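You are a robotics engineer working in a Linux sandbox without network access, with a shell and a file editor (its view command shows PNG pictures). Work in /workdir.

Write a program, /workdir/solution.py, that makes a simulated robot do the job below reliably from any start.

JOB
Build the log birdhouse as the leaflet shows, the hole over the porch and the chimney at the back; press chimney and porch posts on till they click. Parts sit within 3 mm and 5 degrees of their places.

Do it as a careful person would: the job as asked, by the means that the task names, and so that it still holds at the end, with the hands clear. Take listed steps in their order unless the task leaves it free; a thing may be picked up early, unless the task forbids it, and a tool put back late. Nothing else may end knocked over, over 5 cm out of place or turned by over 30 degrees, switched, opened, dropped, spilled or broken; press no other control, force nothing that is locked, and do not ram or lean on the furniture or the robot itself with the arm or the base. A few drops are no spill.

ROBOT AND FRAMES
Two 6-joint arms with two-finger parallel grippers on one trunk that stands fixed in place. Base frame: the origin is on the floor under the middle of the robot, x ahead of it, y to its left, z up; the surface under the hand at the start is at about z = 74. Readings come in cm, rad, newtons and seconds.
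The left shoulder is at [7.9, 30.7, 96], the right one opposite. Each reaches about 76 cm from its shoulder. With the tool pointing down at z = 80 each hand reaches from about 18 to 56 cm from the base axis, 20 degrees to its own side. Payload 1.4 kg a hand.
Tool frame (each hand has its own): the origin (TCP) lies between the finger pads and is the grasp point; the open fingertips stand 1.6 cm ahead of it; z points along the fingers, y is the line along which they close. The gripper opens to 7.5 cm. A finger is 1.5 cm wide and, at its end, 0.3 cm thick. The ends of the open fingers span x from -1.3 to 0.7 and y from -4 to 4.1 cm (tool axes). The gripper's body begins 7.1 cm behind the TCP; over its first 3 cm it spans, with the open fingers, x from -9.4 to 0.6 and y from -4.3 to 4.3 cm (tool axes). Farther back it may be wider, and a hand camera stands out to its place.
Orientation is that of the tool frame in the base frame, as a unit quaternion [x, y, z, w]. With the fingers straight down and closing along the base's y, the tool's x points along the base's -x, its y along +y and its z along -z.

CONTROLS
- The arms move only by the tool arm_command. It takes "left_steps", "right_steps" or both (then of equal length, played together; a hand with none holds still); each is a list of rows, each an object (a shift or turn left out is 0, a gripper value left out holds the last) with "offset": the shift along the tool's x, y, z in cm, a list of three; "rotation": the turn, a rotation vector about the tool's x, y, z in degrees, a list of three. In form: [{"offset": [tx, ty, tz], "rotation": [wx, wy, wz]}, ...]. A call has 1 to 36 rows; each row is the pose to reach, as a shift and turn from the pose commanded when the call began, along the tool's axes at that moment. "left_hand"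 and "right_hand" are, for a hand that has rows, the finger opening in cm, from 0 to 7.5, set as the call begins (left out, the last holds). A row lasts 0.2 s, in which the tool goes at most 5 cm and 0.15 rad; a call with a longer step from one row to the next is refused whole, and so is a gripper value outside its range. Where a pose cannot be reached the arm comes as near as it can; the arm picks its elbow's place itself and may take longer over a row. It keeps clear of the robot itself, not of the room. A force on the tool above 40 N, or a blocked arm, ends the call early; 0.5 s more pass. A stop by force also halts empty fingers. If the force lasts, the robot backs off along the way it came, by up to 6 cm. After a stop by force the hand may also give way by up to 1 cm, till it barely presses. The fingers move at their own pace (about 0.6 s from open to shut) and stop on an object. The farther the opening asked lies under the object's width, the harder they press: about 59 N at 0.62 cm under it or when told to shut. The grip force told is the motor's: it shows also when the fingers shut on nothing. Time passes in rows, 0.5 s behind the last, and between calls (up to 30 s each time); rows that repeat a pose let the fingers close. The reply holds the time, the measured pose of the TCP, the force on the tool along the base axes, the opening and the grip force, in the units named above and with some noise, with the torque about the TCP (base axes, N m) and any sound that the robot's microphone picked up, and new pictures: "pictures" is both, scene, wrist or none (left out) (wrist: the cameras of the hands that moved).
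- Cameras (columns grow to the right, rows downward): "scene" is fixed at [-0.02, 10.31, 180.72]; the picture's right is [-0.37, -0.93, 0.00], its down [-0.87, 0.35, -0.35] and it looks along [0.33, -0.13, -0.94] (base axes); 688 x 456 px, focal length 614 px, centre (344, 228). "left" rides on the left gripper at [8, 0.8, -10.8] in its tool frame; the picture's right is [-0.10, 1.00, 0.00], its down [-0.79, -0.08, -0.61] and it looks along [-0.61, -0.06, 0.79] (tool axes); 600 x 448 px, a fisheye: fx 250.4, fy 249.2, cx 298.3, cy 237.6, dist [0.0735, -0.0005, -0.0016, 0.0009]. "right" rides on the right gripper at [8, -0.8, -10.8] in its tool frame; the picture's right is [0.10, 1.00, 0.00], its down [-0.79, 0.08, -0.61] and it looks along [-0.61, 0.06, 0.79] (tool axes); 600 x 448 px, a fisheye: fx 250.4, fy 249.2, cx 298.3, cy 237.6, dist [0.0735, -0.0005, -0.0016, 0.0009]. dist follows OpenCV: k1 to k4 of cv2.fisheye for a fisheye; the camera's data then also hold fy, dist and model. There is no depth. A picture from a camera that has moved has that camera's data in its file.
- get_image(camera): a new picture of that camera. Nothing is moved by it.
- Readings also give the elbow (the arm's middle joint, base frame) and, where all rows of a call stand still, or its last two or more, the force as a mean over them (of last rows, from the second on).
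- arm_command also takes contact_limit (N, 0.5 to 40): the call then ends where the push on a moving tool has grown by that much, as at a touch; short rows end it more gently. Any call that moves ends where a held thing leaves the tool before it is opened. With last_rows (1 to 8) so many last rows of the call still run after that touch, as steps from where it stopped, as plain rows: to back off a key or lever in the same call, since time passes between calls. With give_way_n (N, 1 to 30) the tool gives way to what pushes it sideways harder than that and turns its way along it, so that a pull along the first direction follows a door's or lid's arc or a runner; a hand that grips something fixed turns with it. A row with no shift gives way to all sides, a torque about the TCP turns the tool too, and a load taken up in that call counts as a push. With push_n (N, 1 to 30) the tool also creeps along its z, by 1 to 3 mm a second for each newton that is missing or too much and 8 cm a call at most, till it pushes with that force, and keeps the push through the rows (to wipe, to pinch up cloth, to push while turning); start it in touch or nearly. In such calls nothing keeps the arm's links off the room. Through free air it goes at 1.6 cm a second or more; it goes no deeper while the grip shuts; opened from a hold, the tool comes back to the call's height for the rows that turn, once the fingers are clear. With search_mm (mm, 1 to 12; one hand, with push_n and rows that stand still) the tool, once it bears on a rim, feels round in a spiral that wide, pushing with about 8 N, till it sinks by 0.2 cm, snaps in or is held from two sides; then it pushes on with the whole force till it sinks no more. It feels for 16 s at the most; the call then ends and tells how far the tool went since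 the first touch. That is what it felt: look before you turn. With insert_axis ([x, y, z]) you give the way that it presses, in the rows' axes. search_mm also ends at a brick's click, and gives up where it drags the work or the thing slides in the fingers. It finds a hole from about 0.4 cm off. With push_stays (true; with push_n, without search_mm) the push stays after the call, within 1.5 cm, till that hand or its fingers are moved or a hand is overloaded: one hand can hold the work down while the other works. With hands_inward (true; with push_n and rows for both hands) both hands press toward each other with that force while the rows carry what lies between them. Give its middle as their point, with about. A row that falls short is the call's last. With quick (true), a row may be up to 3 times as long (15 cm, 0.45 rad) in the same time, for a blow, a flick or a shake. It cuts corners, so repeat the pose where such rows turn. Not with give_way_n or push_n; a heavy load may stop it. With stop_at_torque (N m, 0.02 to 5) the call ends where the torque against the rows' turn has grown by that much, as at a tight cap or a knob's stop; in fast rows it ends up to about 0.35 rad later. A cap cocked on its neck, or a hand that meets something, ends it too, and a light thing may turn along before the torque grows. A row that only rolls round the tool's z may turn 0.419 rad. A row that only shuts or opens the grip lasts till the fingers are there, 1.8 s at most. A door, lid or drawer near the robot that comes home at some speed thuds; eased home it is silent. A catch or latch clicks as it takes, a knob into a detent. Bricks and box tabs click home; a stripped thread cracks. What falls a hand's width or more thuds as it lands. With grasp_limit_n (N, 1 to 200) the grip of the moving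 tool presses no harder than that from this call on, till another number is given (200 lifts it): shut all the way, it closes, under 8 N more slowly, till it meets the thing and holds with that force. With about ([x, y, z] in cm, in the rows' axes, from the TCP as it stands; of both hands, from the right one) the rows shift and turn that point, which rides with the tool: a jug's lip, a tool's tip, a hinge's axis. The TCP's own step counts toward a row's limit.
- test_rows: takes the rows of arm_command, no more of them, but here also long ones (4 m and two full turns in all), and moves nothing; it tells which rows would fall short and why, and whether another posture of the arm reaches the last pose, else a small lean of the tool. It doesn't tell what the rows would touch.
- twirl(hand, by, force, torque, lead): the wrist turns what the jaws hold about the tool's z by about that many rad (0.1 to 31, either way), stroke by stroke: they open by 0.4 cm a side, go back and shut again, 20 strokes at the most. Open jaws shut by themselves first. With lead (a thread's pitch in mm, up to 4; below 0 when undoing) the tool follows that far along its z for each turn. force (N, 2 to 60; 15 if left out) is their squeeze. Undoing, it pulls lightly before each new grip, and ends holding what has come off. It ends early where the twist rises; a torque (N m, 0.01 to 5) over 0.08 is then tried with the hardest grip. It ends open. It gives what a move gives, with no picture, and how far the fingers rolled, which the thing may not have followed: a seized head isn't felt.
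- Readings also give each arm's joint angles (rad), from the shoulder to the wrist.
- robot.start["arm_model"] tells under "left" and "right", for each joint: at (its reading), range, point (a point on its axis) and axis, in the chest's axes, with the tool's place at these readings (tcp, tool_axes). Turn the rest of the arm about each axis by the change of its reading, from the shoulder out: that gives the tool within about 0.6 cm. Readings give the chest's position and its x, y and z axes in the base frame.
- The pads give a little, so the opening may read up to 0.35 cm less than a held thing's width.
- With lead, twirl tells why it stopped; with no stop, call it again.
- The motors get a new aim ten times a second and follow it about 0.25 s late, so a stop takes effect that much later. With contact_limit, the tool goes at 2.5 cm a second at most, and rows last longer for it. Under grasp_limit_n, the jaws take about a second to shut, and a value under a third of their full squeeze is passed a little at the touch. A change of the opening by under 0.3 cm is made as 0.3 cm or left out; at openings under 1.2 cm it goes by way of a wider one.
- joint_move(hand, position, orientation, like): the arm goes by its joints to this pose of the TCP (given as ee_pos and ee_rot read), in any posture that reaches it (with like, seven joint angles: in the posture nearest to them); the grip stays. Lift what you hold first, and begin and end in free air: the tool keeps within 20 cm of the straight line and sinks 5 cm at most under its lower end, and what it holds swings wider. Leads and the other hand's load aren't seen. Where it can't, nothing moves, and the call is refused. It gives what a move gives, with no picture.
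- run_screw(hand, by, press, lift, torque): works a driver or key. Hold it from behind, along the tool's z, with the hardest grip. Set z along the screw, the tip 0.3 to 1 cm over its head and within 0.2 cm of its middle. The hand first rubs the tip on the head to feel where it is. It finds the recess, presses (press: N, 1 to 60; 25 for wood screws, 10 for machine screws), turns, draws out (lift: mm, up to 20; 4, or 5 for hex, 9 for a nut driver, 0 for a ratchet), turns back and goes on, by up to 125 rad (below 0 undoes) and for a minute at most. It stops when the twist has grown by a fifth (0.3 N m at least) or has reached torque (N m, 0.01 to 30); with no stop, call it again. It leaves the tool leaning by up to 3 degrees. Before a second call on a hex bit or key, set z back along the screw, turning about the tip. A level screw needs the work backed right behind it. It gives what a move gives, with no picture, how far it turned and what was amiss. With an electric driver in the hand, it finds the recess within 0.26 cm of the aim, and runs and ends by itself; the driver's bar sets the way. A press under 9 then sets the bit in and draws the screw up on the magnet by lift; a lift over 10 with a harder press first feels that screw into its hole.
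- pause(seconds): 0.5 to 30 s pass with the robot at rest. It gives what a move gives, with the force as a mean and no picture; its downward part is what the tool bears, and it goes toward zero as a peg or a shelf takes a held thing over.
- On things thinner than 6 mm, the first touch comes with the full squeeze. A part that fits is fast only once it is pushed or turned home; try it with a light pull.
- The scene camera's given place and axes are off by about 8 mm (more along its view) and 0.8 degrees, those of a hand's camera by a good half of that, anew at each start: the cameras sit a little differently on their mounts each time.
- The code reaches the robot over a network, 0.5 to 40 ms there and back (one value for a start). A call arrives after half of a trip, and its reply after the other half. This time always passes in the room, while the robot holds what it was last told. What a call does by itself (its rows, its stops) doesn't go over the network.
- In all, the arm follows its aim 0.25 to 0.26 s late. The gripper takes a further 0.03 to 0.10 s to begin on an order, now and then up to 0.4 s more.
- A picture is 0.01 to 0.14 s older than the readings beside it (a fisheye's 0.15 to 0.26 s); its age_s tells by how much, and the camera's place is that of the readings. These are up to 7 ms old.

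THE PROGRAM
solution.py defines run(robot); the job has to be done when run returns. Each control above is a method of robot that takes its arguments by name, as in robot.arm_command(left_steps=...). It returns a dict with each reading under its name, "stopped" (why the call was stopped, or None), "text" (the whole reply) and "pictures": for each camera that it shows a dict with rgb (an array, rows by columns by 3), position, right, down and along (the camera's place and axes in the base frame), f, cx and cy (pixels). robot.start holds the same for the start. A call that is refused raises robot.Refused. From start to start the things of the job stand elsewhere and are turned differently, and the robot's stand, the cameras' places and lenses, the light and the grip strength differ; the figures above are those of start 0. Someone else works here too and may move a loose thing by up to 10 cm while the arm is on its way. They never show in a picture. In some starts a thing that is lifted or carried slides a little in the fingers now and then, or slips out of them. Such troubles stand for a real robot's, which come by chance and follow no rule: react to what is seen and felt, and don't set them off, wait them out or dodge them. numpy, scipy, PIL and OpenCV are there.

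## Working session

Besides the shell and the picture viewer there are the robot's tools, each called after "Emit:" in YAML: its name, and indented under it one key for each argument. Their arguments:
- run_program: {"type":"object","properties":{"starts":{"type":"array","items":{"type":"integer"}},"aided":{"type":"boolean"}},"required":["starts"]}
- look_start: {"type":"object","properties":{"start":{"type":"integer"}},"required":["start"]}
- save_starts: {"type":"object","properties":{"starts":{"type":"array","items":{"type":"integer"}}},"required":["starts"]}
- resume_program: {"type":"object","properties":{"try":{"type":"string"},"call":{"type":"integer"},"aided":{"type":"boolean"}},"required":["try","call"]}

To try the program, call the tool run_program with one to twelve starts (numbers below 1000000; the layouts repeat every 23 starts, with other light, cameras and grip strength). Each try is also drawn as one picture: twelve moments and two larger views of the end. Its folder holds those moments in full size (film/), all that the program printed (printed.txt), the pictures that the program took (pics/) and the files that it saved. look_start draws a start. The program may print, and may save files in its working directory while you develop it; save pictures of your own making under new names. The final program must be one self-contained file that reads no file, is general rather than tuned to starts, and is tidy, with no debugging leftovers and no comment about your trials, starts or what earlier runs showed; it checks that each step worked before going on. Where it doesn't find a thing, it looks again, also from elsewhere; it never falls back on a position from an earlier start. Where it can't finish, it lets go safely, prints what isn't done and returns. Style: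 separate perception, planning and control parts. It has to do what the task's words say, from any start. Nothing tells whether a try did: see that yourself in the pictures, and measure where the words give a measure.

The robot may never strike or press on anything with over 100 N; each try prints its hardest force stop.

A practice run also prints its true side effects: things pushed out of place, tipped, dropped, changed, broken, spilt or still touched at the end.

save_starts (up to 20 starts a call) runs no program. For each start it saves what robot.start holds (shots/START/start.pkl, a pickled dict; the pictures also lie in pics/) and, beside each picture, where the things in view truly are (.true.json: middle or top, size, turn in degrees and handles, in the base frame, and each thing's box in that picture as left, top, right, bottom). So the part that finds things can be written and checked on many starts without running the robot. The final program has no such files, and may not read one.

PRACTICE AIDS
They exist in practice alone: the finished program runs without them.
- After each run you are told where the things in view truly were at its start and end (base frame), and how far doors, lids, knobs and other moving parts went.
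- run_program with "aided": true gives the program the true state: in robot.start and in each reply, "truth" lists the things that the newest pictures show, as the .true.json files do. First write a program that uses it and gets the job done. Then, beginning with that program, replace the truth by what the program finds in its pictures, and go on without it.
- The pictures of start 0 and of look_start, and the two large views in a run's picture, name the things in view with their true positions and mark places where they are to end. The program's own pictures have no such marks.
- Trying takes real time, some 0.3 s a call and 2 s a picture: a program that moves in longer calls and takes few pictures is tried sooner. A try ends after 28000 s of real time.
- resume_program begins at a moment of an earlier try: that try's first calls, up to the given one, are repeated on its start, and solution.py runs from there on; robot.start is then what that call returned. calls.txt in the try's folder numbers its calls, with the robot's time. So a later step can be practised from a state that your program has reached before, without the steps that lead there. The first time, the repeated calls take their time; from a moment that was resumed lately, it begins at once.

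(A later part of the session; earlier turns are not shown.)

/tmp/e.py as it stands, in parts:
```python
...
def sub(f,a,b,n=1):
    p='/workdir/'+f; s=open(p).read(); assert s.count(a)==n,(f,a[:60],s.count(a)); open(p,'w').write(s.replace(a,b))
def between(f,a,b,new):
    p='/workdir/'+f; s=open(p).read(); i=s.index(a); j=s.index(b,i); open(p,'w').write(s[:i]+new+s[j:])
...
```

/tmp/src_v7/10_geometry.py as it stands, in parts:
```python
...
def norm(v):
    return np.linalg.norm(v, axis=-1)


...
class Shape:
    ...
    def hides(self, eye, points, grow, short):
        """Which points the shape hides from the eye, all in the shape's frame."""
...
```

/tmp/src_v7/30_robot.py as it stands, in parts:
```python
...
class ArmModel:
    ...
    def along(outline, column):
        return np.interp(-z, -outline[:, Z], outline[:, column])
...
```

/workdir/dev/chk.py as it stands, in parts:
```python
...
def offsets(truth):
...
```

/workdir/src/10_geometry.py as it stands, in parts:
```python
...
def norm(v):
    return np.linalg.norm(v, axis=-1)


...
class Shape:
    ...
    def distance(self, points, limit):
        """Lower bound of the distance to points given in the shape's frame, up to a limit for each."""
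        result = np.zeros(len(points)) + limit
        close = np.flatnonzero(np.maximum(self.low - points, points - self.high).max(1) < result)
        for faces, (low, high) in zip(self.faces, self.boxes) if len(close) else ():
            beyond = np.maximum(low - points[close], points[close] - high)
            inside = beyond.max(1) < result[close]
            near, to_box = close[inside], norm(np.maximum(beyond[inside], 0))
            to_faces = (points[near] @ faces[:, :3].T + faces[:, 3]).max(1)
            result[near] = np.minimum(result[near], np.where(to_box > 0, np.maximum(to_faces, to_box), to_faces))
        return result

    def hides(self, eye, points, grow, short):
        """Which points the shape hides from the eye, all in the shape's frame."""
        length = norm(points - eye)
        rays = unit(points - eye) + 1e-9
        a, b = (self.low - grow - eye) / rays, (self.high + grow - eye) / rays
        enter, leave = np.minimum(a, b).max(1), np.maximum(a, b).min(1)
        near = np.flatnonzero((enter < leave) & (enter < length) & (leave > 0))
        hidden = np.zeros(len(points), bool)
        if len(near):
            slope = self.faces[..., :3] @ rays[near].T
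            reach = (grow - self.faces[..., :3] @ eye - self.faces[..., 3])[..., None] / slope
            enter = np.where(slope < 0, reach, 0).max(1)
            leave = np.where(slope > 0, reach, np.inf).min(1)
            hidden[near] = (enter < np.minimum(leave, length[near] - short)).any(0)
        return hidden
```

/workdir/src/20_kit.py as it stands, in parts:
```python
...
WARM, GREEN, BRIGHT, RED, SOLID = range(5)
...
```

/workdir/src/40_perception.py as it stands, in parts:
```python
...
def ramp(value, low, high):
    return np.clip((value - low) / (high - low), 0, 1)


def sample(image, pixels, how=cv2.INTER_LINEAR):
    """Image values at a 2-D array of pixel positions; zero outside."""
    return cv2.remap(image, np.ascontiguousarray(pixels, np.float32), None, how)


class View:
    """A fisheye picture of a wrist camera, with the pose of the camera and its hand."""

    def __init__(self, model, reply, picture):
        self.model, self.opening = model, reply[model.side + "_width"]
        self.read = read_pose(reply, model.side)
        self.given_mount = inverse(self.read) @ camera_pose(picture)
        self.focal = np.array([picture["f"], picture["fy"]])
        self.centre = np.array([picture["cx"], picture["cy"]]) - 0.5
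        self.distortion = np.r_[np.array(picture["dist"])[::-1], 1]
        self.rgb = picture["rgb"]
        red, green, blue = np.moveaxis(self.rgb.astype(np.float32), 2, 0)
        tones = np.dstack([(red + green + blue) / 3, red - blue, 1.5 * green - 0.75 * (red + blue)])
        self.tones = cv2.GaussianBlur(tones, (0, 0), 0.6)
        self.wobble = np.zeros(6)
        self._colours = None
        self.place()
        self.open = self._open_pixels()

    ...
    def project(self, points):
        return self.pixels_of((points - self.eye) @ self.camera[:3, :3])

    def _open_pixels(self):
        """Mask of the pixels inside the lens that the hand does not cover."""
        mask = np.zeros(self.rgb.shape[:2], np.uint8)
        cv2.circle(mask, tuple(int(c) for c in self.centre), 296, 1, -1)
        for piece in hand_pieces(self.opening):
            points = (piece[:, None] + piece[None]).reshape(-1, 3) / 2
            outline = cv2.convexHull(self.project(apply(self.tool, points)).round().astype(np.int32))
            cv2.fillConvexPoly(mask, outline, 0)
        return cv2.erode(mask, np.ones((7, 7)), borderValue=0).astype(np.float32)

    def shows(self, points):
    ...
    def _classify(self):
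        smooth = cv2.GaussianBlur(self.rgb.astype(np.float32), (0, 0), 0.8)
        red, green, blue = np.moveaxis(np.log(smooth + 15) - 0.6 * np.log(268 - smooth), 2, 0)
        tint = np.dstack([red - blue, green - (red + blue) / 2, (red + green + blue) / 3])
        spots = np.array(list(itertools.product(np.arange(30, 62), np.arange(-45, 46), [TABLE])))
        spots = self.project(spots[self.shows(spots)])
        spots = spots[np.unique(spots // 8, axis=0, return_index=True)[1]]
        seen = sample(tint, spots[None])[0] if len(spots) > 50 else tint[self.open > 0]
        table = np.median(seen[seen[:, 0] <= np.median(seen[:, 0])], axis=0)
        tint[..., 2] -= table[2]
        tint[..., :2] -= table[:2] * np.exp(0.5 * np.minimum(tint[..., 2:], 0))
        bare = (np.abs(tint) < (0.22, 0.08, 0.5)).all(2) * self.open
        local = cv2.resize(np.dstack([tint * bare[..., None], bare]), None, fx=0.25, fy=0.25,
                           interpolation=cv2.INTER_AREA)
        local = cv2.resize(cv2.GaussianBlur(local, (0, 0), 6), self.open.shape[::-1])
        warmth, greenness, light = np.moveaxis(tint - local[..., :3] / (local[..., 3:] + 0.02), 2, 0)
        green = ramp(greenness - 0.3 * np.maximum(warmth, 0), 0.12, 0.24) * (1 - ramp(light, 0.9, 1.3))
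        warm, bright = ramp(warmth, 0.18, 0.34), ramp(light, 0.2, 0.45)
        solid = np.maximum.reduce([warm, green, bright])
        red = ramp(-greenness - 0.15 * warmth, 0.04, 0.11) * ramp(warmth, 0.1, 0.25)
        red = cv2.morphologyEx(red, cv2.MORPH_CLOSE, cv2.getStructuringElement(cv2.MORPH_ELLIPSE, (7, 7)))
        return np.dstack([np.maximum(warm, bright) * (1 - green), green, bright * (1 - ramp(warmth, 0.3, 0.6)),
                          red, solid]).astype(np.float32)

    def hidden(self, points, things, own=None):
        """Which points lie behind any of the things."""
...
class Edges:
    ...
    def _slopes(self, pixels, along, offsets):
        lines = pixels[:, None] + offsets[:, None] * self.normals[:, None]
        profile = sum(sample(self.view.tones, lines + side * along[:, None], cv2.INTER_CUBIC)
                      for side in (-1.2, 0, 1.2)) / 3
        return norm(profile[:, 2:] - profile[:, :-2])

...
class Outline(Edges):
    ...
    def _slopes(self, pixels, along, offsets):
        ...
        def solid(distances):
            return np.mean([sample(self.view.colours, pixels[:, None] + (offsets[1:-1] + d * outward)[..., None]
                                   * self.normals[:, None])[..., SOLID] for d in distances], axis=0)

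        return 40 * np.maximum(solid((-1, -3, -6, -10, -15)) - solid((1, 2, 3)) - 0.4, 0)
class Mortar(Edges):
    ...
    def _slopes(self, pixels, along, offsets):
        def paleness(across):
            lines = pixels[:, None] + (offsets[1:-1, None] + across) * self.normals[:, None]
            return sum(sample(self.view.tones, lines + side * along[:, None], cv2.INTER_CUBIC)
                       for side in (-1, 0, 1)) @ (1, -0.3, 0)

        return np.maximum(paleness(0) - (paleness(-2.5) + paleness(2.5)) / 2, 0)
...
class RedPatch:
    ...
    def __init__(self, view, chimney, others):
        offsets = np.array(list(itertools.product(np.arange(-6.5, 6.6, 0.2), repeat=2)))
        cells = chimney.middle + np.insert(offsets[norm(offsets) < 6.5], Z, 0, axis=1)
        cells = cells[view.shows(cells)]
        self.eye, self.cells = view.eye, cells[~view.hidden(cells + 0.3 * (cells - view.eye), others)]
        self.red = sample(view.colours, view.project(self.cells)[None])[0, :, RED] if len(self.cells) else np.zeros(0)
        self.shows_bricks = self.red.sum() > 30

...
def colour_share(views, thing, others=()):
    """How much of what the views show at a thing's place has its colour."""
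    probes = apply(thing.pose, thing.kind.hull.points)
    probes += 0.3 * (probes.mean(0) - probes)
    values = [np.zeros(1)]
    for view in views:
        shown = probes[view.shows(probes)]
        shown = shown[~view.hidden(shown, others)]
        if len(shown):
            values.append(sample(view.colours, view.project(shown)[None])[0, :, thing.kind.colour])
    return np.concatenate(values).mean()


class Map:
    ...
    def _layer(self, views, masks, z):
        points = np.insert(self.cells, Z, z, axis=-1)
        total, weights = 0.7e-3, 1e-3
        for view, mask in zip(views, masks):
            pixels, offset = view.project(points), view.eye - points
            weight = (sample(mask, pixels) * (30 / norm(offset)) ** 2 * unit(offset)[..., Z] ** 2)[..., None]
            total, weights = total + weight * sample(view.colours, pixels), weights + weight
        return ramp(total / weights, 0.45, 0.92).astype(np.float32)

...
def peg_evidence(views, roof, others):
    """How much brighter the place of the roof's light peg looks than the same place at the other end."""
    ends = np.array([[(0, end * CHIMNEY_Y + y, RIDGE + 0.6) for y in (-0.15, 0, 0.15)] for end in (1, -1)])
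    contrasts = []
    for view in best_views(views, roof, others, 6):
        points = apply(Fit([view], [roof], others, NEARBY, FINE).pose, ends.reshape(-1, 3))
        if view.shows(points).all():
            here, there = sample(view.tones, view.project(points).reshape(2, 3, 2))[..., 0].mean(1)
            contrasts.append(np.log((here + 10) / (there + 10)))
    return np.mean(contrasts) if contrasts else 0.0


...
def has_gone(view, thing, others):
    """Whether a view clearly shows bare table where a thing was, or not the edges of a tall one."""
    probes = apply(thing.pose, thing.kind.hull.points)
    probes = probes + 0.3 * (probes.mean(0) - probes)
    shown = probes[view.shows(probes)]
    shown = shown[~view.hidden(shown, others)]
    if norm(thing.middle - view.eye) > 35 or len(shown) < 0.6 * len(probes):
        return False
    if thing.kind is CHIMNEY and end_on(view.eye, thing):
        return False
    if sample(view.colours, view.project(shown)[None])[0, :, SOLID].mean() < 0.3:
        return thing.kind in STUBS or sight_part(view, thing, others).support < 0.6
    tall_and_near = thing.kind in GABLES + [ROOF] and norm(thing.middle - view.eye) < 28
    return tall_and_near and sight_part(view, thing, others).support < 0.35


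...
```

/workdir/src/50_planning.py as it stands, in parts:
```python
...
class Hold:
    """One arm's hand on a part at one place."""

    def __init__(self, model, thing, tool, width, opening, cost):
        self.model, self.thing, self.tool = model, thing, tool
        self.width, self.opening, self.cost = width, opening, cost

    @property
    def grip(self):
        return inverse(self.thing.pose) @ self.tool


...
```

```bash
cd /workdir; sed -n 260,580p src/70_job.py
```

```text
    def set_down(self, arm, hold):
        """Puts the held part on the table and sees where it has come to lie."""
        self.attempt = hold
        self.travel(arm, raised(hold.tool, HOVER))
        view = arm.look()
        self.check_surroundings(view)
        tool = hold.tool
        if arm.held.kind in LOGS + GABLES and hold.width > 1.5:
            with contextlib.suppress(Trouble):
                tool = hold.thing.pose @ inverse(self.see_held(arm, view).pose) @ view.tool
        arm.glide(raised(tool, 1.0), step=0.6)
        arm.learn_lag()
        arm.glide(raised(tool, -0.05))
        arm.set_opening(hold.opening)
        arm.held = None
        arm.glide(raised(tool, HOVER), step=0.8)
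        fit = sight_part(arm.look(), hold.thing.at(level(hold.thing)), self.room.things)
        if fit.support < 0.6:
            raise Lost(f"the {hold.thing.kind.name} did not stay where it was put", hold.thing.middle)
        self.loose.append(hold.thing.at(level(hold.thing.at(fit.pose))))

    def put_down(self, arm):
        hold = plan_put_down(arm.model, self.room, arm.held, arm.grip_width + 0.12, arm.tool)
        if hold is None:
            raise Trouble(f"there is no place to put down the {arm.held.kind.name}")
        self.set_down(arm, hold)

    def carry_out(self, move):
        self.set_down(self.pick(move.thing, move.take), move.give)

    # ---- Bringing the floor within reach --------------------------------------

    def prepare_site(self):
        """Slides the floor to where the arms reach all the seats, once what is in the way has been put aside."""
        choice = choose_site(self.models, self.room, self.house, self.todo, self.stuck)
        if choice is None:
            raise NotYet("there is no place where the arms reach all round the house")
        site, movers = choice
        way = floor_way(self.floor.pose, site)
        for thing in (thing for thing in movers if thing not in self.stuck):
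            room = self.room.with_(bulk(house_before(last_seat(thing.kind), site), 1.0))
            takes = find_holds(self.models, self.room, thing)
            move = plan_stopover(self.models, room, thing, takes, {}, [self.floor.at(where) for where in way] + [thing])
            if move is None:
                return self.stuck.append(thing)
            self.carry_out(move)
        if max(gap(site, self.floor.pose)) < 0.01:
            self.sited = True
        elif any(in_floors_way(way, thing, spare=0.3) for thing in self.loose):
            raise NotYet("the floor's way can't be cleared")
        else:
            self.slide_floor(site)

    def slide_floor(self, site):
        hold, way = plan_slide(self.models, self.room, self.house, site)
        if hold is None:
            raise NotYet("no hand can get hold of the floor")
        self.attempt, self.house_seen = hold, False
        arm, grip = self.arms[hold.model], inverse(self.floor.pose) @ hold.tool
        rise = TABLE + DOWEL_TOP + 2.5 - hold.tool[Z, 3]
        self.travel(arm, raised(hold.tool, rise), hold.opening)
        view = arm.look()
        self.check_surroundings(view)
        seen = self.locate_house(view)
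        if gap(seen, way[0])[0] > 1.5:
            raise Changed("the floor stands otherwise than planned for")
        if self.grasp(arm, seen @ grip, hold.width):
            arm.slide(floor_way(self.floor.pose, way[-1], 30) @ inverse(self.floor.pose) @ raised(seen, 0.15) @ grip)
            self.move_house(level(self.floor.at(arm.tool @ inverse(grip))))
        self.house_seen = False
        arm.set_opening(hold.opening)
        arm.glide(raised(arm.tool, rise), step=0.8)
        self.locate_house(arm.look())

    # ---- Building -----------------------------------------------------------

    def open_seats(self):
        """The seats of the leaflet's first step that is not done."""
        return next(seats for seats in ([seat for seat in step if seat not in self.built] for step in LEAFLET) if seats)

    def fill(self, seats):
        """Makes the next move toward filling one of the seats; a part that lies on another goes first."""
        for seat, propped_only in itertools.product(seats, (True, False)):
            candidates = [thing for thing in self.loose if thing.kind is seat.kind and thing.propped >= propped_only]
            move, final = plan_delivery(self.models, self.room, candidates, seat.on(self.floor.pose), seat.entry + 2.2)
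            if final:
                return self.insert(self.pick(move.thing, move.take), seat, move.give)
            if move:
                return self.carry_out(move)
        self.make_way(seats[0])

    def make_way(self, seat):
        """Moves a loose part that keeps the hands from a seat or from its part; failing that, the house."""
        goal = seat.on(self.floor.pose)
        tests = [(goal, lambda room: firm_holds(self.models, room, goal, seat.entry + 2.2))]
        tests += [(thing, lambda room, thing=thing: find_holds(self.models, room, thing))
                  for thing in self.loose if thing.kind is seat.kind]
        for target, is_free in tests:
            move = None if is_free(self.room) else plan_unblocking(self.models, self.room, self.loose, target, is_free)
            if move:
                return self.carry_out(move)
        self.sited = False
        raise Trouble(f"there is no way to bring a {seat.kind.name} to its place")

    def hand_over(self, arm):
        """Goes on with a part that is still in the hand after a setback: to its seat, or else to the table."""
        try:
            self.see_held(arm, arm.look())
        except Trouble:
            return self.put_down(arm)
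        for seat in (seat for seat in self.open_seats() if seat.kind is arm.held.kind and (self.sited or self.built)):
            hold = hold_as_it_is(arm.model, self.room, arm.held, arm.grip_width + 0.12, seat.on(self.floor.pose),
                                 seat.entry + 2.2)
            if hold and not self.room.reluctance(arm.model, hold.tool):
                return self.insert(arm, seat, hold)
        self.put_down(arm)

    def take_aim(self, arm, seat, place):
        """Where the held part should go and where it is, from one picture of both the part and the house."""
        view = arm.look()
        part = self.see_held(arm, view)
        floor_pose = self.locate_house(view, [part])
        house = [thing.at(floor_pose @ inverse(self.floor.pose) @ thing.pose) for thing in self.house]
        bearer = house.pop(self.house.index(self.built.get(seat.bearer, self.floor)))
        return sight_closely(view, bearer, house + [part]) @ place, part

    def line_up(self, arm, seat, place, planned, nearer):
        """Brings the held part just over its dowels or peg, so much nearer to the camera than they seem to be.

        Returns the tool pose that seats it.
        """
        tool, probe = planned, pose(p=nearer * unit(planned[:3, X] * (1, 1, 0)))
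        for height in (1.0, 0.6, 0.6, 0.6):
            tool, before = probe @ self.take_aim(arm, seat, place)[0] @ inverse(arm.held.pose), tool
            distance, angle = gap(tool, before)
            if height < 1 and distance < 0.25 and angle < 1.5 * DEG:
                break
            if distance > 0.8 or angle > 4 * DEG:
                if not hold_as_it_is(arm.model, self.room, arm.held, arm.grip_width, seat.on(self.floor.pose), seat.entry):
                    raise Trouble(f"the {seat.kind.name} has slid too far in the hand")
                arm.glide(raised(tool, seat.entry + 1.6))
            arm.glide(raised(tool, seat.entry + height + 0.3))
            arm.learn_lag()
            arm.glide(raised(tool, seat.entry + height))
        arm.settle(raised(tool, seat.entry + 0.3))
        return tool

    def way_home(self, arm, seat, place):
        """The shift that would seat the held part; None unless it is seen to be on its dowels or peg."""
        goal, part = self.take_aim(arm, seat, place)
        aside, above = misfit(part, goal)
        upright = part.pose[:3, Z] @ goal[:3, Z] > np.cos(10 * DEG)
        if upright and above < seat.entry - 0.4 and aside < (1.0 if seat.clicks else 0.3):
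            return goal[:3, 3] - part.pose[:3, 3]
        return None

    def thread(self, arm, seat, place, tool):
        """Lowers the lined-up part to its seat, and looks on the way whether it has gone on."""
        arm.glide(raised(tool, seat.entry - 1.0), step=0.2)
        if arm.clicked:
            return True
        way = self.way_home(arm, seat, place)
        if way is None:
            return False
        tool = pose(p=way * (0, 0, 1) if seat.clicks else way) @ arm.tool
        if seat.kind in LOGS:
            arm.sway_down(raised(tool, -0.2), 1.1, 0.3)
        else:
            arm.glide(raised(tool, -0.1), step=0.5)
        return self.press_home(arm, seat, place) if seat.clicks else arm.tool[Z, 3] < tool[Z, 3] + 0.6

    def press_home(self, arm, seat, place):
        """Presses the part down harder and harder while it is seen to be on its peg; tells whether it clicked."""
        for force in PRESSES:
            if arm.clicked or force > PRESSES[0] and self.way_home(arm, seat, place) is None:
                break
            arm.press_down((arm.read @ arm.held.pose)[:3, 3], force)
        return arm.clicked

    def insert(self, arm, seat, hold):
        """Puts the held part on its seat, lets go and makes sure that it sits."""
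        self.attempt, arm.clicked = hold, False
        bearer_pose = self.floor.pose @ seat.bearer.pose if seat.bearer else self.floor.pose
        place, tool = inverse(bearer_pose) @ hold.thing.pose, hold.tool
        probes = PEG_PROBES if seat.clicks else DOWEL_PROBES
        self.travel(arm, raised(tool, seat.entry + 2.2))
        for _ in range(5):
            tool = self.line_up(arm, seat, place, tool, probes[self.tries[seat] % len(probes)])
            self.tries[seat] += 1
            if self.thread(arm, seat, place, tool):
                return self.let_go(arm, seat, hold.opening)
            arm.glide(raised(tool, seat.entry + 1.6))
        raise Trouble(f"the {seat.kind.name} does not go on")

    def let_go(self, arm, seat, opening):
        """Leaves the part on its seat. If it is seen to sit too high, it is taken again and worked down."""
        tool, arm.held, self.built[seat] = arm.tool, None, seat.on(self.floor.pose)
        for sway in (0.4, 0.55, 0.7, None):
            arm.set_opening(opening)
            arm.glide(raised(tool, seat.entry + 2.2), step=1.0)
            if self.height_over_seat(arm.look(), seat) < (0.13 if seat.kind in LOGS else 0.4) or seat.clicks:
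                break
            if sway is None:
                self.faults[seat] = "sat too high when it was let go"
            elif self.grasp(arm, tool, arm.grip_width):
                arm.sway_down(raised(tool, -0.6), 1.2, sway)

    def height_over_seat(self, view, seat):
        """How much too high a part lies that has been put on the house."""
        part = self.built[seat]
        floor_pose = self.locate_house(view)
        house = [thing.at(floor_pose @ inverse(self.floor.pose) @ thing.pose) for thing in self.house if thing is not part]
        goal = seat.on(floor_pose)
        fit = Fit([view], [goal], house, PLAY * (2, 2, 4, 8, 8, 4), MEDIUM, restarts=6)
        if seat is ROOF_SEAT and fit.support > 0.5:
            part.pose = self.floor.pose @ inverse(floor_pose) @ fit.pose
        self.note(seat, fit)
        if fit.support < 0.4:
            raise Lost(f"the {seat.kind.name} is not seen on its seat", self.built.pop(seat).middle)
        return misfit(part.at(fit.pose), goal.pose)[1]

    def note(self, *a):
        pass

    def step(self):
        """Does the one thing that is due."""
        self.attempt = None
        holder = next((arm for arm in self.arms.values() if arm.held), None)
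        if self.house_moved:
            self.find_house()
        elif self.leads:
            self.search([])
        elif holder:
            self.hand_over(holder)
        elif self.survey_due or any(self.missing[seat.kind] for seat in self.open_seats()):
            self.search_everywhere()
        elif not self.sited and not self.postponed:
            self.prepare_site()
        else:
            self.stuck, self.postponed = [], False
            self.fill(self.open_seats())

    def recover(self, trouble):
        """Gets the hands clear after a setback and notes what has to be looked into."""
        if isinstance(trouble, Lost):
            self.leads.append(trouble.place)
        elif isinstance(trouble, HouseMoved):
            self.house_moved = True
        elif isinstance(trouble, NotYet):
            self.postponed = True
        elif self.attempt and not isinstance(trouble, Changed):
            self.failed.append(self.attempt)
        for arm in self.arms.values():
            if not arm.parked:
                self.get_clear(arm)

    def get_clear(self, arm):
        """Lifts a hand straight up out of the work, and notices if it has lost its part."""
        arm.stand_still()
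        if arm.held and not arm.grips_something:
            self.leads.append(np.r_[apply(arm.tool, arm.held.middle)[:2], TABLE + 1])
            arm.held = None
        elif not arm.held and arm.squeezes:
            arm.set_opening(arm.opening + 1.2)
        tools = raised(arm.tool, np.arange(0, 13.0))
        tools = tools[np.cumprod(arm.model.angles_for(tools)[1] > 0) > 0]
        if len(tools):
            clear = self.room.clearance(tools, Limb(arm.model, arm.opening, arm.held))[:, 0]
            arm.glide(tools[np.argmax(np.minimum(clear, 1.4) + 0.001 * np.minimum(tools[:, Z, 3], TABLE + 9))], step=0.6)

    def build(self):
        self.get_bearings()
        while self.todo:
            self.advance()

    def advance(self):
        """Takes steps till one more part is in place."""
        left, setbacks = len(self.todo), 0
        for _ in range(40):
            try:
                self.step()
            except Trouble as trouble:
                setbacks += 1
                if setbacks > 10:
                    raise
                print(f"Setback: {trouble}.")
                with contextlib.suppress(Trouble):
                    self.recover(trouble)
            if len(self.todo) < left:
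                return
        raise Trouble("the work gets no further")

    def finish(self):
        """Puts down whatever a hand still holds and takes the hands away."""
        for arm in self.arms.values():
            if arm.held:
                with contextlib.suppress(Trouble):
                    self.put_down(arm)
            with contextlib.suppress(Trouble):
                self.park(arm)


def run(robot):
    builder = Builder(robot)
    try:
        builder.build()
    except Trouble as trouble:
        print(f"Stopped: {trouble}.")
    builder.finish()
    for seat, fault in builder.faults.items():
        print(f"A {seat.kind.name} {fault}.")
    left = Counter(seat.kind.name for seat in builder.todo)
    print("Not in place: " + ", ".join(f"{count} x {name}" for name, count in left.items()) if left
          else "The birdhouse is built.")
```

```bash
cd /workdir; cp -r src /tmp/src_v8; cat /tmp/e.py; cat /tmp/prof.py; cat dev/calall.sh; grep -n "tones\|\.open\|_colours" dev/*.py | head -30; sed -n 303,308p src/50_planning.py
```

```text
import sys
def sub(f,a,b,n=1):
    p='/workdir/'+f; s=open(p).read(); assert s.count(a)==n,(f,a[:60],s.count(a)); open(p,'w').write(s.replace(a,b))
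def between(f,a,b,new):
    p='/workdir/'+f; s=open(p).read(); i=s.index(a); j=s.index(b,i); open(p,'w').write(s[:i]+new+s[j:])
G,K,R,P,L,C,J,H=['src/10_geometry.py','src/20_kit.py','src/30_robot.py','src/40_perception.py','src/50_planning.py','src/60_control.py','src/70_job.py','dev/hooks.py']
from lib import *
import resource,cProfile,pstats
run=sys.argv[1]; rss=lambda: resource.getrusage(resource.RUSAGE_SELF).ru_maxrss//1024
d=pickle.load(open(f'/workdir/runs/{run}/data.pkl','rb')); st=d['start']; print('loaded',rss())
def main():
    t0=time.process_time()
    models={h:ArmModel(st,h) for h in SIDES}; info=[]
    for h,m in models.items():
        V=[View(m,st,st['pictures'][h])]+[View(m,x['read'],x['pic']) for x in d['D'] if x['h']==h and x['tag']=='fing']
        info.append(measure_mount(m,V))
    views=[View(models[x['h']],x['read'],x['pic']) for x in d['D'] if x['tag']=='sv']; print('views',len(views),rss(),time.process_time()-t0)
    floor=Calibration(models.values(),info).run(views); print('cal',rss(),time.process_time()-t0)
    things,_=find_parts(views,Counter({k:k.count for k in PARTS}),[floor]); print('find',len(things),rss(),time.process_time()-t0)
    g=Ground(views,[floor]+things); print('ground',rss(),time.process_time()-t0); del views
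    s=choose_site(list(models.values()),Room([floor]+things,g),[floor],SEATS,[]); print('site',rss(),time.process_time()-t0)
if len(sys.argv)>2:
    cProfile.run('main()','/tmp/prof.out'); pstats.Stats('/tmp/prof.out').sort_stats(sys.argv[2]).print_stats(28)
else: main()
cd /workdir/dev; ../py cal.py 010_start{0,1,2,3} 011_start{4,6,7,8} > /tmp/o1 2>&1 & ../py cal.py 010_start{5,10,13,20} 011_start{9,11,12,14} > /tmp/o2 2>&1; wait; cat /tmp/o1 /tmp/o2
dev/cal.py:40:        v=View.__new__(View); v.__dict__.update(o['state']); v.model=models[o['side']]; v._colours=None
dev/cal.py:41:        red,green,blue=np.moveaxis(v.rgb.astype(np.float32),2,0); v.tones=cv2.GaussianBlur(np.dstack([(red+green+blue)/3,red-blue,1.5*green-0.75*(red+blue)]),(0,0),0.6); o['view']=v
dev/closeup_solution.py:9:        r=plan_route(a.model,room,hand_outline(a.model,opening or a.opening,a.held),a.tool,goal)
dev/closeup_solution.py:15:        pcs=hand_pieces(a.opening)+[block(0,10.5,-2.5,2.5,-15,-9),turned([(7,-30),(7,-10)],(-4.4,0))]
dev/closeup_solution.py:22:        assert go(a,raised(h.tool,HOVER),room,h.opening)
dev/closeup_solution.py:24:        tool=f.pose@g; a.glide(raised(tool,2)); a.learn_lag(); a.glide(tool); print(' err',a.tool[:3,3]-tool[:3,3]); a.set_opening(0); print(' w',a.opening,a.reply[a.side+'_grasp_force'])
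dev/closeup_solution.py:39:                    if go(b,T[i],r2,7.5): chosen.append(dirs[i]); out.append(dict(kind=t.kind.name,tag='other',view=b.look(),pose=held.pose,hand=(a.tool,a.opening),station=(yaw,p))); break
dev/closeup_solution.py:41:        assert go(a,raised(tool,4),rest); a.glide(raised(tool,1),1); a.learn_lag(); a.glide(tool); a.set_opening(h.opening); a.held=None; a.glide(raised(tool,4),1); park(a,room)
dev/closeup_solution.py:42:        import lib; pickle.dump([dict(o,view=None,rgb=o['view'].rgb,state={k:v for k,v in o['view'].__dict__.items() if k not in('model','tones','_colours')},side=o['view'].model.side) for o in out],open('close.pkl','wb'))
dev/hooks.py:50:    _S['views'] += 1; b = _S.get('b'); s = {k: x for k, x in v.__dict__.items() if k not in ('tones', '_colours', 'rgb', 'open')}
dev/hooks.py:69:def _hold(h): return f"{h.model.side} {h.thing.middle[:2].round(1)} up {h.thing.pose[2, 2]:.1f} pitch {np.degrees(np.arcsin(-h.tool[2, 0])):.0f} w{h.width:.1f}/{h.opening:.1f} c{h.cost:.1f}"
dev/hooks.py:104:        k = int(rng.integers(4, 8)); _play(arm, commands[:k - 1]); _play(arm, commands[k - 1:k + 1], arm.opening + 1.0); _play(arm, commands[k:k + 1] * 2, 0)
dev/lib.py:45:    v.tones=cv2.GaussianBlur(np.dstack([(red + green + blue) / 3, red - blue, 1.5 * green - 0.75 * (red + blue)]),(0,0),0.6); v._colours=None; v.open=v._open_pixels()
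        ground = room.ground
        places = itertools.product(np.arange(22, 70, 2.0), np.arange(-46, 51, 2.0), [TABLE])
        yaws = np.arange(0, np.pi if thing.kind in LOGS + GABLES else 2 * np.pi, 22.5 * DEG)
        flats = pose(turn(Z, yaws)[:, None], np.array(list(places))).reshape(-1, 4, 4)
        points = apply(flats, footprint(thing.at(rest)))
        field = np.minimum(ground.field([*room.without(thing).things, *room.ghosts, *keep_off]), ground.foreign)
```

```bash
cd /workdir; cat dev/hooks.py; cat py; ./py -c "import cv2, numpy, scipy,sys; print(cv2.__version__, numpy.__version__, scipy.__version__, sys.version, cv2.getNumThreads())"; env | grep -i thread
```

```text
# ---------------- development hooks (not part of the final program) ----------------
import pickle, time, traceback, os, sys
np.set_printoptions(precision=2, suppress=True, linewidth=200)
_LOG = open('log.txt', 'w'); _S = dict(calls=0, t=0.0, views=0, truth={})
def _log(*a): print(f"[{_S['calls']} {_S['t']:.0f}s]", *a, file=_LOG, flush=True)
_SHARED = {k.name: k for k in PARTS + [FLOOR]}; _SHARED.update({k.name + '.shape': k.shape for k in PARTS + [FLOOR]}); _SHARED.update({f'seat{i}': s for i, s in enumerate(SEATS)})
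class _P(pickle.Pickler):
    def persistent_id(self, o):
        if isinstance(o, _Robot): return 'robot'
        if isinstance(o, (Kind, Shape, Seat)): return next((n for n, v in _SHARED.items() if v is o), None)
class _U(pickle.Unpickler):
    def find_class(self, m, n): return globals()[n] if n in globals() and not m.startswith('numpy') else super().find_class(m, n)
    def persistent_load(self, n): return _S.get('robot') if n == 'robot' else _SHARED[n]
def _dump(o, name):
    import types; m = sys.modules.setdefault(__name__, types.ModuleType(__name__)); m.__dict__.update({k: v for k, v in globals().items() if isinstance(v, type)})
    with open(name, 'wb') as f: _P(f).dump(o)
class _Robot:
    def __init__(self, r): self.r, self.start, self.Refused = r, r.start, r.Refused
    def __getattr__(self, name):
        def call(**k):
            _S['calls'] += 1
            out = getattr(self.r, name)(**k); _S['t'] = out.get('t', _S['t'])
            if name == 'get_image' and out.get('truth'): _S['truth'] = out['truth']; pickle.dump(out['truth'], open(f"t{_S['calls']:04d}.pkl", 'wb'))
            if name == 'arm_command':
                side = 'left' if 'left_steps' in k else 'right'
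                extra = [l for l in out['text'].split('\n') if not l.startswith(('left_', 'right_', 'left joints', 'right joints', 't:', 'chest', 'time'))]
                if _S.get('pressing'): _log('     F', out[side + '_ft_force'], read_pose(out, side)[:3, 3])
                opts = {a: b for a, b in k.items() if not a.endswith('_steps')}
                if out['stopped'] or opts or extra: _log('   cmd', side, len(k[side + '_steps']), opts, 'w', out[side + '_width'], 'F', out[side + '_ft_force'], out['stopped'] or '', ' | '.join(extra)[:400])
            if name == 'test_rows' and 'fall short' in out['text']: _log('   TEST', out['text'][:500].replace('\n', ' '), len(list(k.values())[0]))
            return out
        return call
def _wrap(cls, name, before=None, after=None):
    f = getattr(cls, name)
    def g(self, *a, **k):
        if before: before(self, *a, **k)
        r = f(self, *a, **k)
        if after: after(self, r, *a, **k)
        return r
    setattr(cls, name, g)
def _wrapf(name, after):
    f = globals()[name]
    def g(*a, **k):
        t = time.process_time(); r = f(*a, **k); after(r, time.process_time() - t, *a, **k); return r
    globals()[name] = g
def _tw(A, B): return np.r_[B[:3, 3] - A[:3, 3], Rotation.from_matrix(B[:3, :3] @ A[:3, :3].T).as_rotvec() / DEG]
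def _look(arm, v):
    _S['views'] += 1; b = _S.get('b'); s = {k: x for k, x in v.__dict__.items() if k not in ('tones', '_colours', 'rgb', 'open')}
    _dump(dict(view=s, held=arm.held, house=b.house, loose=b.loose), f"v{_S['calls']:04d}.pkl"); _log('   look', arm.side, v.tool[:3, 3])
_wrap(Arm, 'look', after=_look)
def _moved(arm, r, tool, *a, **k):
    if not _S.get('in'): _log('     glide miss', _tw(tool, arm.tool), 'F', arm.reply[arm.side + '_ft_force'])
_wrap(Arm, 'glide', after=_moved)
def _s0(arm, *a): _S['in'] = _S['calls']
def _s1(arm, r, tool, *a): n = _S['calls'] - _S.pop('in'); _log('     settle', n, _tw(tool, arm.tool))
_wrap(Arm, 'settle', _s0, _s1)
_wrapf('sight_part', lambda f, t, v, th, o: sys._getframe(2).f_code.co_name in ('see_loose', 'set_down', 'has_gone') and _log(f'   part {th.kind.name} sup {f.support:.2f}/{f.count}', _tw(th.pose, f.pose), f'{t:.1f}s'))
_bm = BrickMatch.__init__
def _brick(self, views, th, o):
    _bm(self, views, th, o)
    if sys._getframe(1).f_code.co_name == 'see_loose': _log(f'   part chimney joint {len(views)} sup {self.support:.2f}', _tw(th.pose, self.pose))
BrickMatch.__init__ = _brick
_wrapf('sight_held', lambda f, t, v, h: _log(f'   held sup {f.support:.2f}/{f.count}', to_twist(inverse(v.tool) @ f.pose @ inverse(h.pose)) * np.r_[1, 1, 1, [1 / DEG] * 3], f'{t:.1f}s'))
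_wrapf('sight_house', lambda f, t, v, h, *a: _log(f'   house sup {f.support:.2f}/{f.count}', _tw(h[0].pose, f.pose), f'{t:.1f}s')) if 'sight_house' in globals() else 0
_wrapf('find_parts', lambda r, t, v, w, k, *g: _log('  find', ['PROPPED' for x in r[0] if x.propped] or '', len(v), 'views', {k.name: n for k, n in w.items()} if len(w) < 4 else len(w), 'found', len(r[0]), 'doubt', [(x.kind.name, x.middle[:2].round().tolist(), round(float(x.support), 2)) for x in r[1][:3]], f'{t:.1f}s'))
_wrapf('choose_site', lambda r, t, m, room, h, s, *a: _log('  site', h[0].pose[:2, 3], round(heading(h[0].pose) / DEG), '->', r and (r[0][:2, 3], round(heading(r[0]) / DEG), [x.kind.name for x in r[1]]), f'{t:.1f}s'))
def _hold(h): return f"{h.model.side} {h.thing.middle[:2].round(1)} up {h.thing.pose[2, 2]:.1f} pitch {np.degrees(np.arcsin(-h.tool[2, 0])):.0f} w{h.width:.1f}/{h.opening:.1f} c{h.cost:.1f}"
_wrap(Builder, 'pick', lambda b, t, h: _log(' pick', t.kind.name, _hold(h)))
_wrap(Builder, 'set_down', lambda b, a, h: _log(' set_down', _hold(h)))
_wrap(Builder, 'insert', lambda b, a, s, h: _log(' insert', SEATS.index(s), _hold(h)))
_wrap(Builder, 'look_at', lambda b, p, *a, **k: _log(' look_at', p, a))
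_wrap(Builder, 'slide_floor', lambda b, s: _log(' slide'))
_wrap(Builder, 'note', lambda b, s, f, *a: _log(f'   SEAT {SEATS.index(s)} sup {f.support:.2f}/{f.count}', np.array(a), _tw(s.on(b.floor.pose).pose, f.pose)))
_wrapf('misfit', lambda r, t, *a: _log('   misfit', np.array(r)))
_wrap(Arm, 'press_down', lambda a, p, f: _log('   press', f, a.tool[:3, 3]), lambda a, r, p, f: _log('   pressed', a.clicked, a.tool[:3, 3]))
_wrap(Arm, 'sway_down', after=lambda a, r, t, *x: _log('     sway', x, _tw(t, a.tool), 'F', a.reply[a.side + '_ft_force']))
_wrap(Builder, 'line_up', lambda b, a, s, p, t, n: n and _log('   probe', n))
def _ckpt(b):
    _log('STEP', 20 - len(b.todo)); _dump((b, _S['calls']), f"ck{_S['calls']:04d}.pkl")
_wrap(Builder, 'step', _ckpt)
_init = Trouble.__init__
def _trouble(self, *a): Exception.__init__(self, *a); _log('TROUBLE', type(self).__name__, *a)
Trouble.__init__ = _trouble
_binit = Builder.__init__
def _builder(self, robot):
    if RESUME:
        b, _S['calls'] = _U(open(RESUME, 'rb')).load(); self.__dict__.update(b.__dict__); _fresh(self)
    else: _binit(self, robot)
    _S['b'] = self
Builder.__init__ = _builder
Thing.propped = False
def _fresh(b):
    if not hasattr(b.ground, 'stray_area'): b.ground.stray_area = (b.ground.inside > -14) & (b.ground.foreign > 0.6)
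    for a in b.arms.values(): a.__dict__.setdefault('clicked', False)
    for k, v in dict(surveys=0, tries=Counter(), faults={}, house_seen=False, stuck=[], postponed=False, ghosts=[], survey_due=False).items(): b.__dict__.setdefault(k, v)
DROP, DROP_KINDS = 0.0, PARTS
_wrap(Builder, 'pick', after=lambda b, r, t, h: _S.update(fresh=True))
_play = Arm.play
def _dropping(arm, commands, opening=None):
    rng = _S.setdefault('rng', np.random.default_rng(int(abs(arm.robot.start['left_ee_pos'][0] * 100)) + _S['calls']))
    if arm.held and len(commands) > 10 and _S.pop('fresh', False) and arm.held.kind in DROP_KINDS and rng.random() < DROP:
        k = int(rng.integers(4, 8)); _play(arm, commands[:k - 1]); _play(arm, commands[k - 1:k + 1], arm.opening + 1.0); _play(arm, commands[k:k + 1] * 2, 0)
        arm.relax(); raise Trouble(f'PRACTICE DROP of {arm.held.kind.name} at {arm.tool[:3, 3]}')
    return _play(arm, commands, opening)
Arm.play = _dropping
_bear = Builder.get_bearings
Builder.get_bearings = lambda self: None if RESUME else _bear(self)
_run = run
def run(robot):
    _S['robot'] = _Robot(robot)
    try: _run(_S['robot'])
    except Exception:
        _log(traceback.format_exc()); print(traceback.format_exc()[-300:])
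    b = _S['b']; _log('END todo', len(b.todo)); print('todo', len(b.todo), 'calls', _S['calls'], 'cpu', round(time.process_time()))
#!/bin/bash
cd /workdir/dev; export OMP_NUM_THREADS=1 OPENBLAS_NUM_THREADS=1; PYTHONPATH=/workdir/dev:$PYTHONPATH exec python3 "$@"
4.12.0 2.3.5 1.16.1 3.13.15 (main, Aug  5 2026, 12:25:43) [GCC 15.3.0] 2
```

```bash
cd /workdir; cat > /tmp/p.py <<'EOF'
from e import *
sub(G,'''    return np.linalg.norm(v, axis=-1)
''','''    return np.sqrt(np.einsum("...i,...i", v, v))
''')
between(G,'''        result = np.zeros(len(points)) + limit
''','''    def hides(''','''        result, columns = np.zeros(len(points)) + limit, np.ascontiguousarray(points.T)
        close = np.flatnonzero(self._beyond((self.low, self.high), columns).max(0) < result)
        columns = columns[:, close]
        for faces, box in zip(self.faces, self.boxes) if len(close) else ():
            beyond = self._beyond(box, columns)
            inside = np.flatnonzero(beyond.max(0) < result[close])
            near, to_box = close[inside], norm(np.maximum(beyond[:, inside], 0).T)
            to_faces = (faces[:, :3] @ columns[:, inside] + faces[:, 3:]).max(0)
            result[near] = np.minimum(result[near], np.where(to_box > 0, np.maximum(to_faces, to_box), to_faces))
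        return result

    @staticmethod
    def _beyond(box, columns):
        return np.maximum(box[0][:, None] - columns, columns - box[1][:, None])

''')
sub(P,'''    """A fisheye picture of a wrist camera, with the pose of the camera and its hand."""

''','''    """A fisheye picture of a wrist camera, with the pose of the camera and its hand."""

    TONE_STEPS, COLOUR_STEPS = np.float32(64), np.float32(255)      # its images are kept as small whole numbers

''')
sub(P,'''        red, green, blue = np.moveaxis(self.rgb.astype(np.float32), 2, 0)
        tones = np.dstack([(red + green + blue) / 3, red - blue, 1.5 * green - 0.75 * (red + blue)])
        self.tones = cv2.GaussianBlur(tones, (0, 0), 0.6)
        self.wobble = np.zeros(6)
        self._colours = None
''','''        self.wobble = np.zeros(6)
''')
sub(P,'''        return cv2.erode(mask, np.ones((7, 7)), borderValue=0).astype(np.float32)
''','''        return cv2.erode(mask, np.ones((7, 7)), borderValue=0)
''')
between(P,'''    @property
    def colours(self):''','''        smooth = cv2.GaussianBlur(self.rgb''','''    def tones_at(self, pixels):
        """Brightness, red against blue, and green against both, at a 2-D array of pixel positions."""
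        return sample(self._tones, pixels, cv2.INTER_CUBIC) / self.TONE_STEPS

    def colours_at(self, pixels):
        """How warm, green, bright, brick red and unlike the table the picture is there, each from 0 to 1."""
        return sample(self._colours, pixels) / self.COLOUR_STEPS

    def colours_of(self, points):
        return self.colours_at(self.project(points)[None])[0] if len(points) else np.zeros((0, SOLID + 1))

    @functools.cached_property
    def _tones(self):
        red, green, blue = np.moveaxis(self.rgb.astype(np.float32), 2, 0)
        tones = np.dstack([(red + green + blue) / 3, red - blue, 1.5 * green - 0.75 * (red + blue)])
        return (cv2.GaussianBlur(tones, (0, 0), 0.6) * self.TONE_STEPS).round().astype(np.int16)

    @functools.cached_property
    def _colours(self):
''')
sub(P,'''        bare = (np.abs(tint) < (0.22, 0.08, 0.5)).all(2) * self.open
''','''        bare = (cv2.inRange(np.abs(tint), (0, 0, 0), (0.22, 0.08, 0.5)) & self.open).astype(np.float32)
''')
sub(P,'''        return np.dstack([np.maximum(warm, bright) * (1 - green), green, bright * (1 - ramp(warmth, 0.3, 0.6)),
                          red, solid]).astype(np.float32)
''','''        colours = [np.maximum(warm, bright) * (1 - green), green, bright * (1 - ramp(warmth, 0.3, 0.6)), red, solid]
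        return np.dstack([(colour * self.COLOUR_STEPS).round().astype(np.uint8) for colour in colours])
''')
sub(P,'''        profile = sum(sample(self.view.tones, lines + side * along[:, None], cv2.INTER_CUBIC)
                      for side in (-1.2, 0, 1.2)) / 3
''','''        profile = sum(self.view.tones_at(lines + side * along[:, None]) for side in (-1.2, 0, 1.2)) / 3
''')
sub(P,'''            return np.mean([sample(self.view.colours, pixels[:, None] + (offsets[1:-1] + d * outward)[..., None]
                                   * self.normals[:, None])[..., SOLID] for d in distances], axis=0)
''','''            lines = (pixels[:, None] + (offsets[1:-1] + d * outward)[..., None] * self.normals[:, None]
                     for d in distances)
            return np.mean([self.view.colours_at(line)[..., SOLID] for line in lines], axis=0)
''')
sub(P,'''            return sum(sample(self.view.tones, lines + side * along[:, None], cv2.INTER_CUBIC)
                       for side in (-1, 0, 1)) @ (1, -0.3, 0)
''','''            return sum(self.view.tones_at(lines + side * along[:, None]) for side in (-1, 0, 1)) @ (1, -0.3, 0)
''')
sub(P,'''        self.red = sample(view.colours, view.project(self.cells)[None])[0, :, RED] if len(self.cells) else np.zeros(0)
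''','''        self.red = view.colours_of(self.cells)[:, RED]
''')
sub(P,'''        shown = shown[~view.hidden(shown, others)]
        if len(shown):
            values.append(sample(view.colours, view.project(shown)[None])[0, :, thing.kind.colour])
''','''        values.append(view.colours_of(shown[~view.hidden(shown, others)])[:, thing.kind.colour])
''')
sub(P,'''total + weight * sample(view.colours, pixels), weights + weight''','''total + weight * view.colours_at(pixels), weights + weight''')
sub(P,'''sample(view.tones, view.project(points).reshape(2, 3, 2))[..., 0].mean(1)''','''view.tones_at(view.project(points).reshape(2, 3, 2))[..., 0].mean(1)''')
sub(P,'''    if sample(view.colours, view.project(shown)[None])[0, :, SOLID].mean() < 0.3:''','''    if view.colours_of(shown)[:, SOLID].mean() < 0.3:''')
sub(H,"('tones', '_colours', 'rgb', 'open')","('_tones', '_colours', 'rgb', 'open')")
EOF
cd /tmp && python3 p.py; cd /workdir; sed -n 36,50p dev/lib.py; sed -n 1,45p dev/cal.py; grep -n "\.colours\|\.tones" src/*.py
```

```text
    def find_class(self, m, n): return globals()[n] if n in globals() and not m.startswith('numpy') else super().find_class(m, n)
    def persistent_load(self, n): return None if n == 'robot' else _SHARED[n]
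Thing.propped=False
def loadp(p): return _U(open('/workdir/runs/'+p,'rb')).load()
def vlist(run): return sorted(int(os.path.basename(f)[1:5]) for f in glob.glob(f'/workdir/runs/{run}/v[0-9]*.pkl'))
def loadv(run,n):
    d=loadp(f'{run}/v{n:04d}.pkl'); vs=vlist(run); pics=sorted(glob.glob(f'/workdir/runs/{run}/pics/*_left.png')+glob.glob(f'/workdir/runs/{run}/pics/*_right.png'),key=lambda f:int(os.path.basename(f).split('_')[0]))
    v=View.__new__(View); v.__dict__.update(d['view']); f=pics[len(pics)-len(vs)+vs.index(n)]; assert v.model.side in f
    v.rgb=np.ascontiguousarray(cv2.imread(f)[...,::-1]); red, green, blue = np.moveaxis(v.rgb.astype(np.float32), 2, 0)
    v.tones=cv2.GaussianBlur(np.dstack([(red + green + blue) / 3, red - blue, 1.5 * green - 0.75 * (red + blue)]),(0,0),0.6); v._colours=None; v.open=v._open_pixels()
    return v,d['held'],d['house'],d['loose']
def drawfit(fit,sc=2,extra=()):
    e=fit.edges[0]; view=e.view
    im=cv2.resize(view.rgb[...,::-1],None,fx=sc,fy=sc,interpolation=cv2.INTER_CUBIC)
    for f in (fit,*extra):
from lib import *
def calibrate(run,verbose=True):
    d=pickle.load(open(f'/workdir/runs/{run}/data.pkl','rb')); st=d['start']; t0=time.process_time()
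    models={h:ArmModel(st,h) for h in SIDES}; info=[]
    for h,m in models.items():
        V=[View(m,st,st['pictures'][h])]+[View(m,x['read'],x['pic']) for x in d['D'] if x['h']==h and x['tag']=='fing']
        info.append(measure_mount(m,V))
    cal=Calibration(models.values(),info); floor=None; views=[]; sup=[]
    views=[View(models[x['h']],x['read'],x['pic']) for x in d['D'] if x['tag']=='sv']
    floor=cal.start_on_floor(views); sup=[sum(s[0].model is m for s in cal.sightings) for m in models.values()]
    t1=time.process_time()
    things,_=find_parts(views,Counter({k:k.count for k in LOGS}),[floor]); [register(v,[floor]+things) for v in views]; cal.refine(views,[floor]+[t for t in things if t.support>.6],(3,3,2)); t2=time.process_time()
    things,leads=find_parts(views,Counter({k:k.count for k in PARTS}),[floor]); cal.refine(views,[floor]+[t for t in things if t.kind in LOGS+GABLES],(3,2,2)); t3=time.process_time()
    if verbose:
        print(run,np.array(sup),'times',np.diff([t0,t1,t2,t3]))
        print('  ',' '.join('%s(%.0f,%.0f %.2f)'%(''.join(w[0] for w in t.kind.name.split()),*t.middle[:2],t.support) for t in things if t.support<.75 or t.kind not in LOGS),len(things))
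        print('   leads',[(t.kind.name,*t.middle[:2].round().tolist(),round(float(t.support),2)) for t in leads[:3]],'peg',[round(float(peg_evidence(views,t,[])),2) for t in things if t.kind is ROOF],'hole',[round(float(entrance_evidence(views,t,[o for o in things if o is not t])),2) for t in things if t.kind in GABLES])
        A=[];B=[];Yw=[]
        for t in st['truth']:
            c=np.array(t['centre']); o=min([floor]+things,key=lambda o:norm(o.middle[:2]-c[:2]))
            if norm(o.middle[:2]-c[:2])>2 or o.kind.name not in t['name']: print('   MISSED',t['name'],c); continue
            A.append(o.middle[:2]);B.append(c[:2])
        A=np.array(A);B=np.array(B); a=A-A.mean(0); b=B-B.mean(0); th=np.arctan2((a[:,0]*b[:,1]-a[:,1]*b[:,0]).sum(),(a*b).sum())
        print('   resid',(a@turn(Z,th)[:2,:2].T-b).std(0),'wobble',np.abs([v.wobble/WOBBLE for v in views]).max().round(1))
        0 and print('   ',*[np.r_[m.errors[12:15],np.degrees(m.errors[15:])] for m in models.values()])
    pickle.dump(dict(errors={h:m.errors for h,m in models.items()},things=[(t.kind.name,t.pose) for t in [floor]+things],wobble=[v.wobble for v in views]),open(f'/workdir/runs/{run}/cal.pkl','wb'))
    return d,models,views,floor,things,cal
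def loadcal(run):
    d=pickle.load(open(f'/workdir/runs/{run}/data.pkl','rb')); st=d['start']; c=pickle.load(open(f'/workdir/runs/{run}/cal.pkl','rb')); models={h:ArmModel(st,h) for h in SIDES}
    for h in SIDES: models[h].errors=c['errors'][h]
    views=[View(models[x['h']],x['read'],x['pic']) for x in d['D'] if x['tag']=='sv']
    for v,w in zip(views,c['wobble']): v.wobble=w; v.place()
    K={k.name:k for k in PARTS+[FLOOR]}
    return d,models,views,[Thing(K[n],p) for n,p in c['things']]
if __name__=='__main__':
    for r in sys.argv[1:]: calibrate(r)
def loadclose(run,models):
    out=pickle.load(open(f'/workdir/runs/{run}/close.pkl','rb'))
    for o in out:
        v=View.__new__(View); v.__dict__.update(o['state']); v.model=models[o['side']]; v._colours=None
        red,green,blue=np.moveaxis(v.rgb.astype(np.float32),2,0); v.tones=cv2.GaussianBlur(np.dstack([(red+green+blue)/3,red-blue,1.5*green-0.75*(red+blue)]),(0,0),0.6); o['view']=v
    return out
src/40_perception.py:74:        return self.colours_at(self.project(points)[None])[0] if len(points) else np.zeros((0, SOLID + 1))
src/40_perception.py:159:        profile = sum(self.view.tones_at(lines + side * along[:, None]) for side in (-1.2, 0, 1.2)) / 3
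src/40_perception.py:192:            return np.mean([self.view.colours_at(line)[..., SOLID] for line in lines], axis=0)
src/40_perception.py:211:            return sum(self.view.tones_at(lines + side * along[:, None]) for side in (-1, 0, 1)) @ (1, -0.3, 0)
src/40_perception.py:303:        self.red = view.colours_of(self.cells)[:, RED]
src/40_perception.py:380:        values.append(view.colours_of(shown[~view.hidden(shown, others)])[:, thing.kind.colour])
src/40_perception.py:410:            total, weights = total + weight * view.colours_at(pixels), weights + weight
src/40_perception.py:596:            here, there = view.tones_at(view.project(points).reshape(2, 3, 2))[..., 0].mean(1)
src/40_perception.py:730:    if view.colours_of(shown)[:, SOLID].mean() < 0.3:
```

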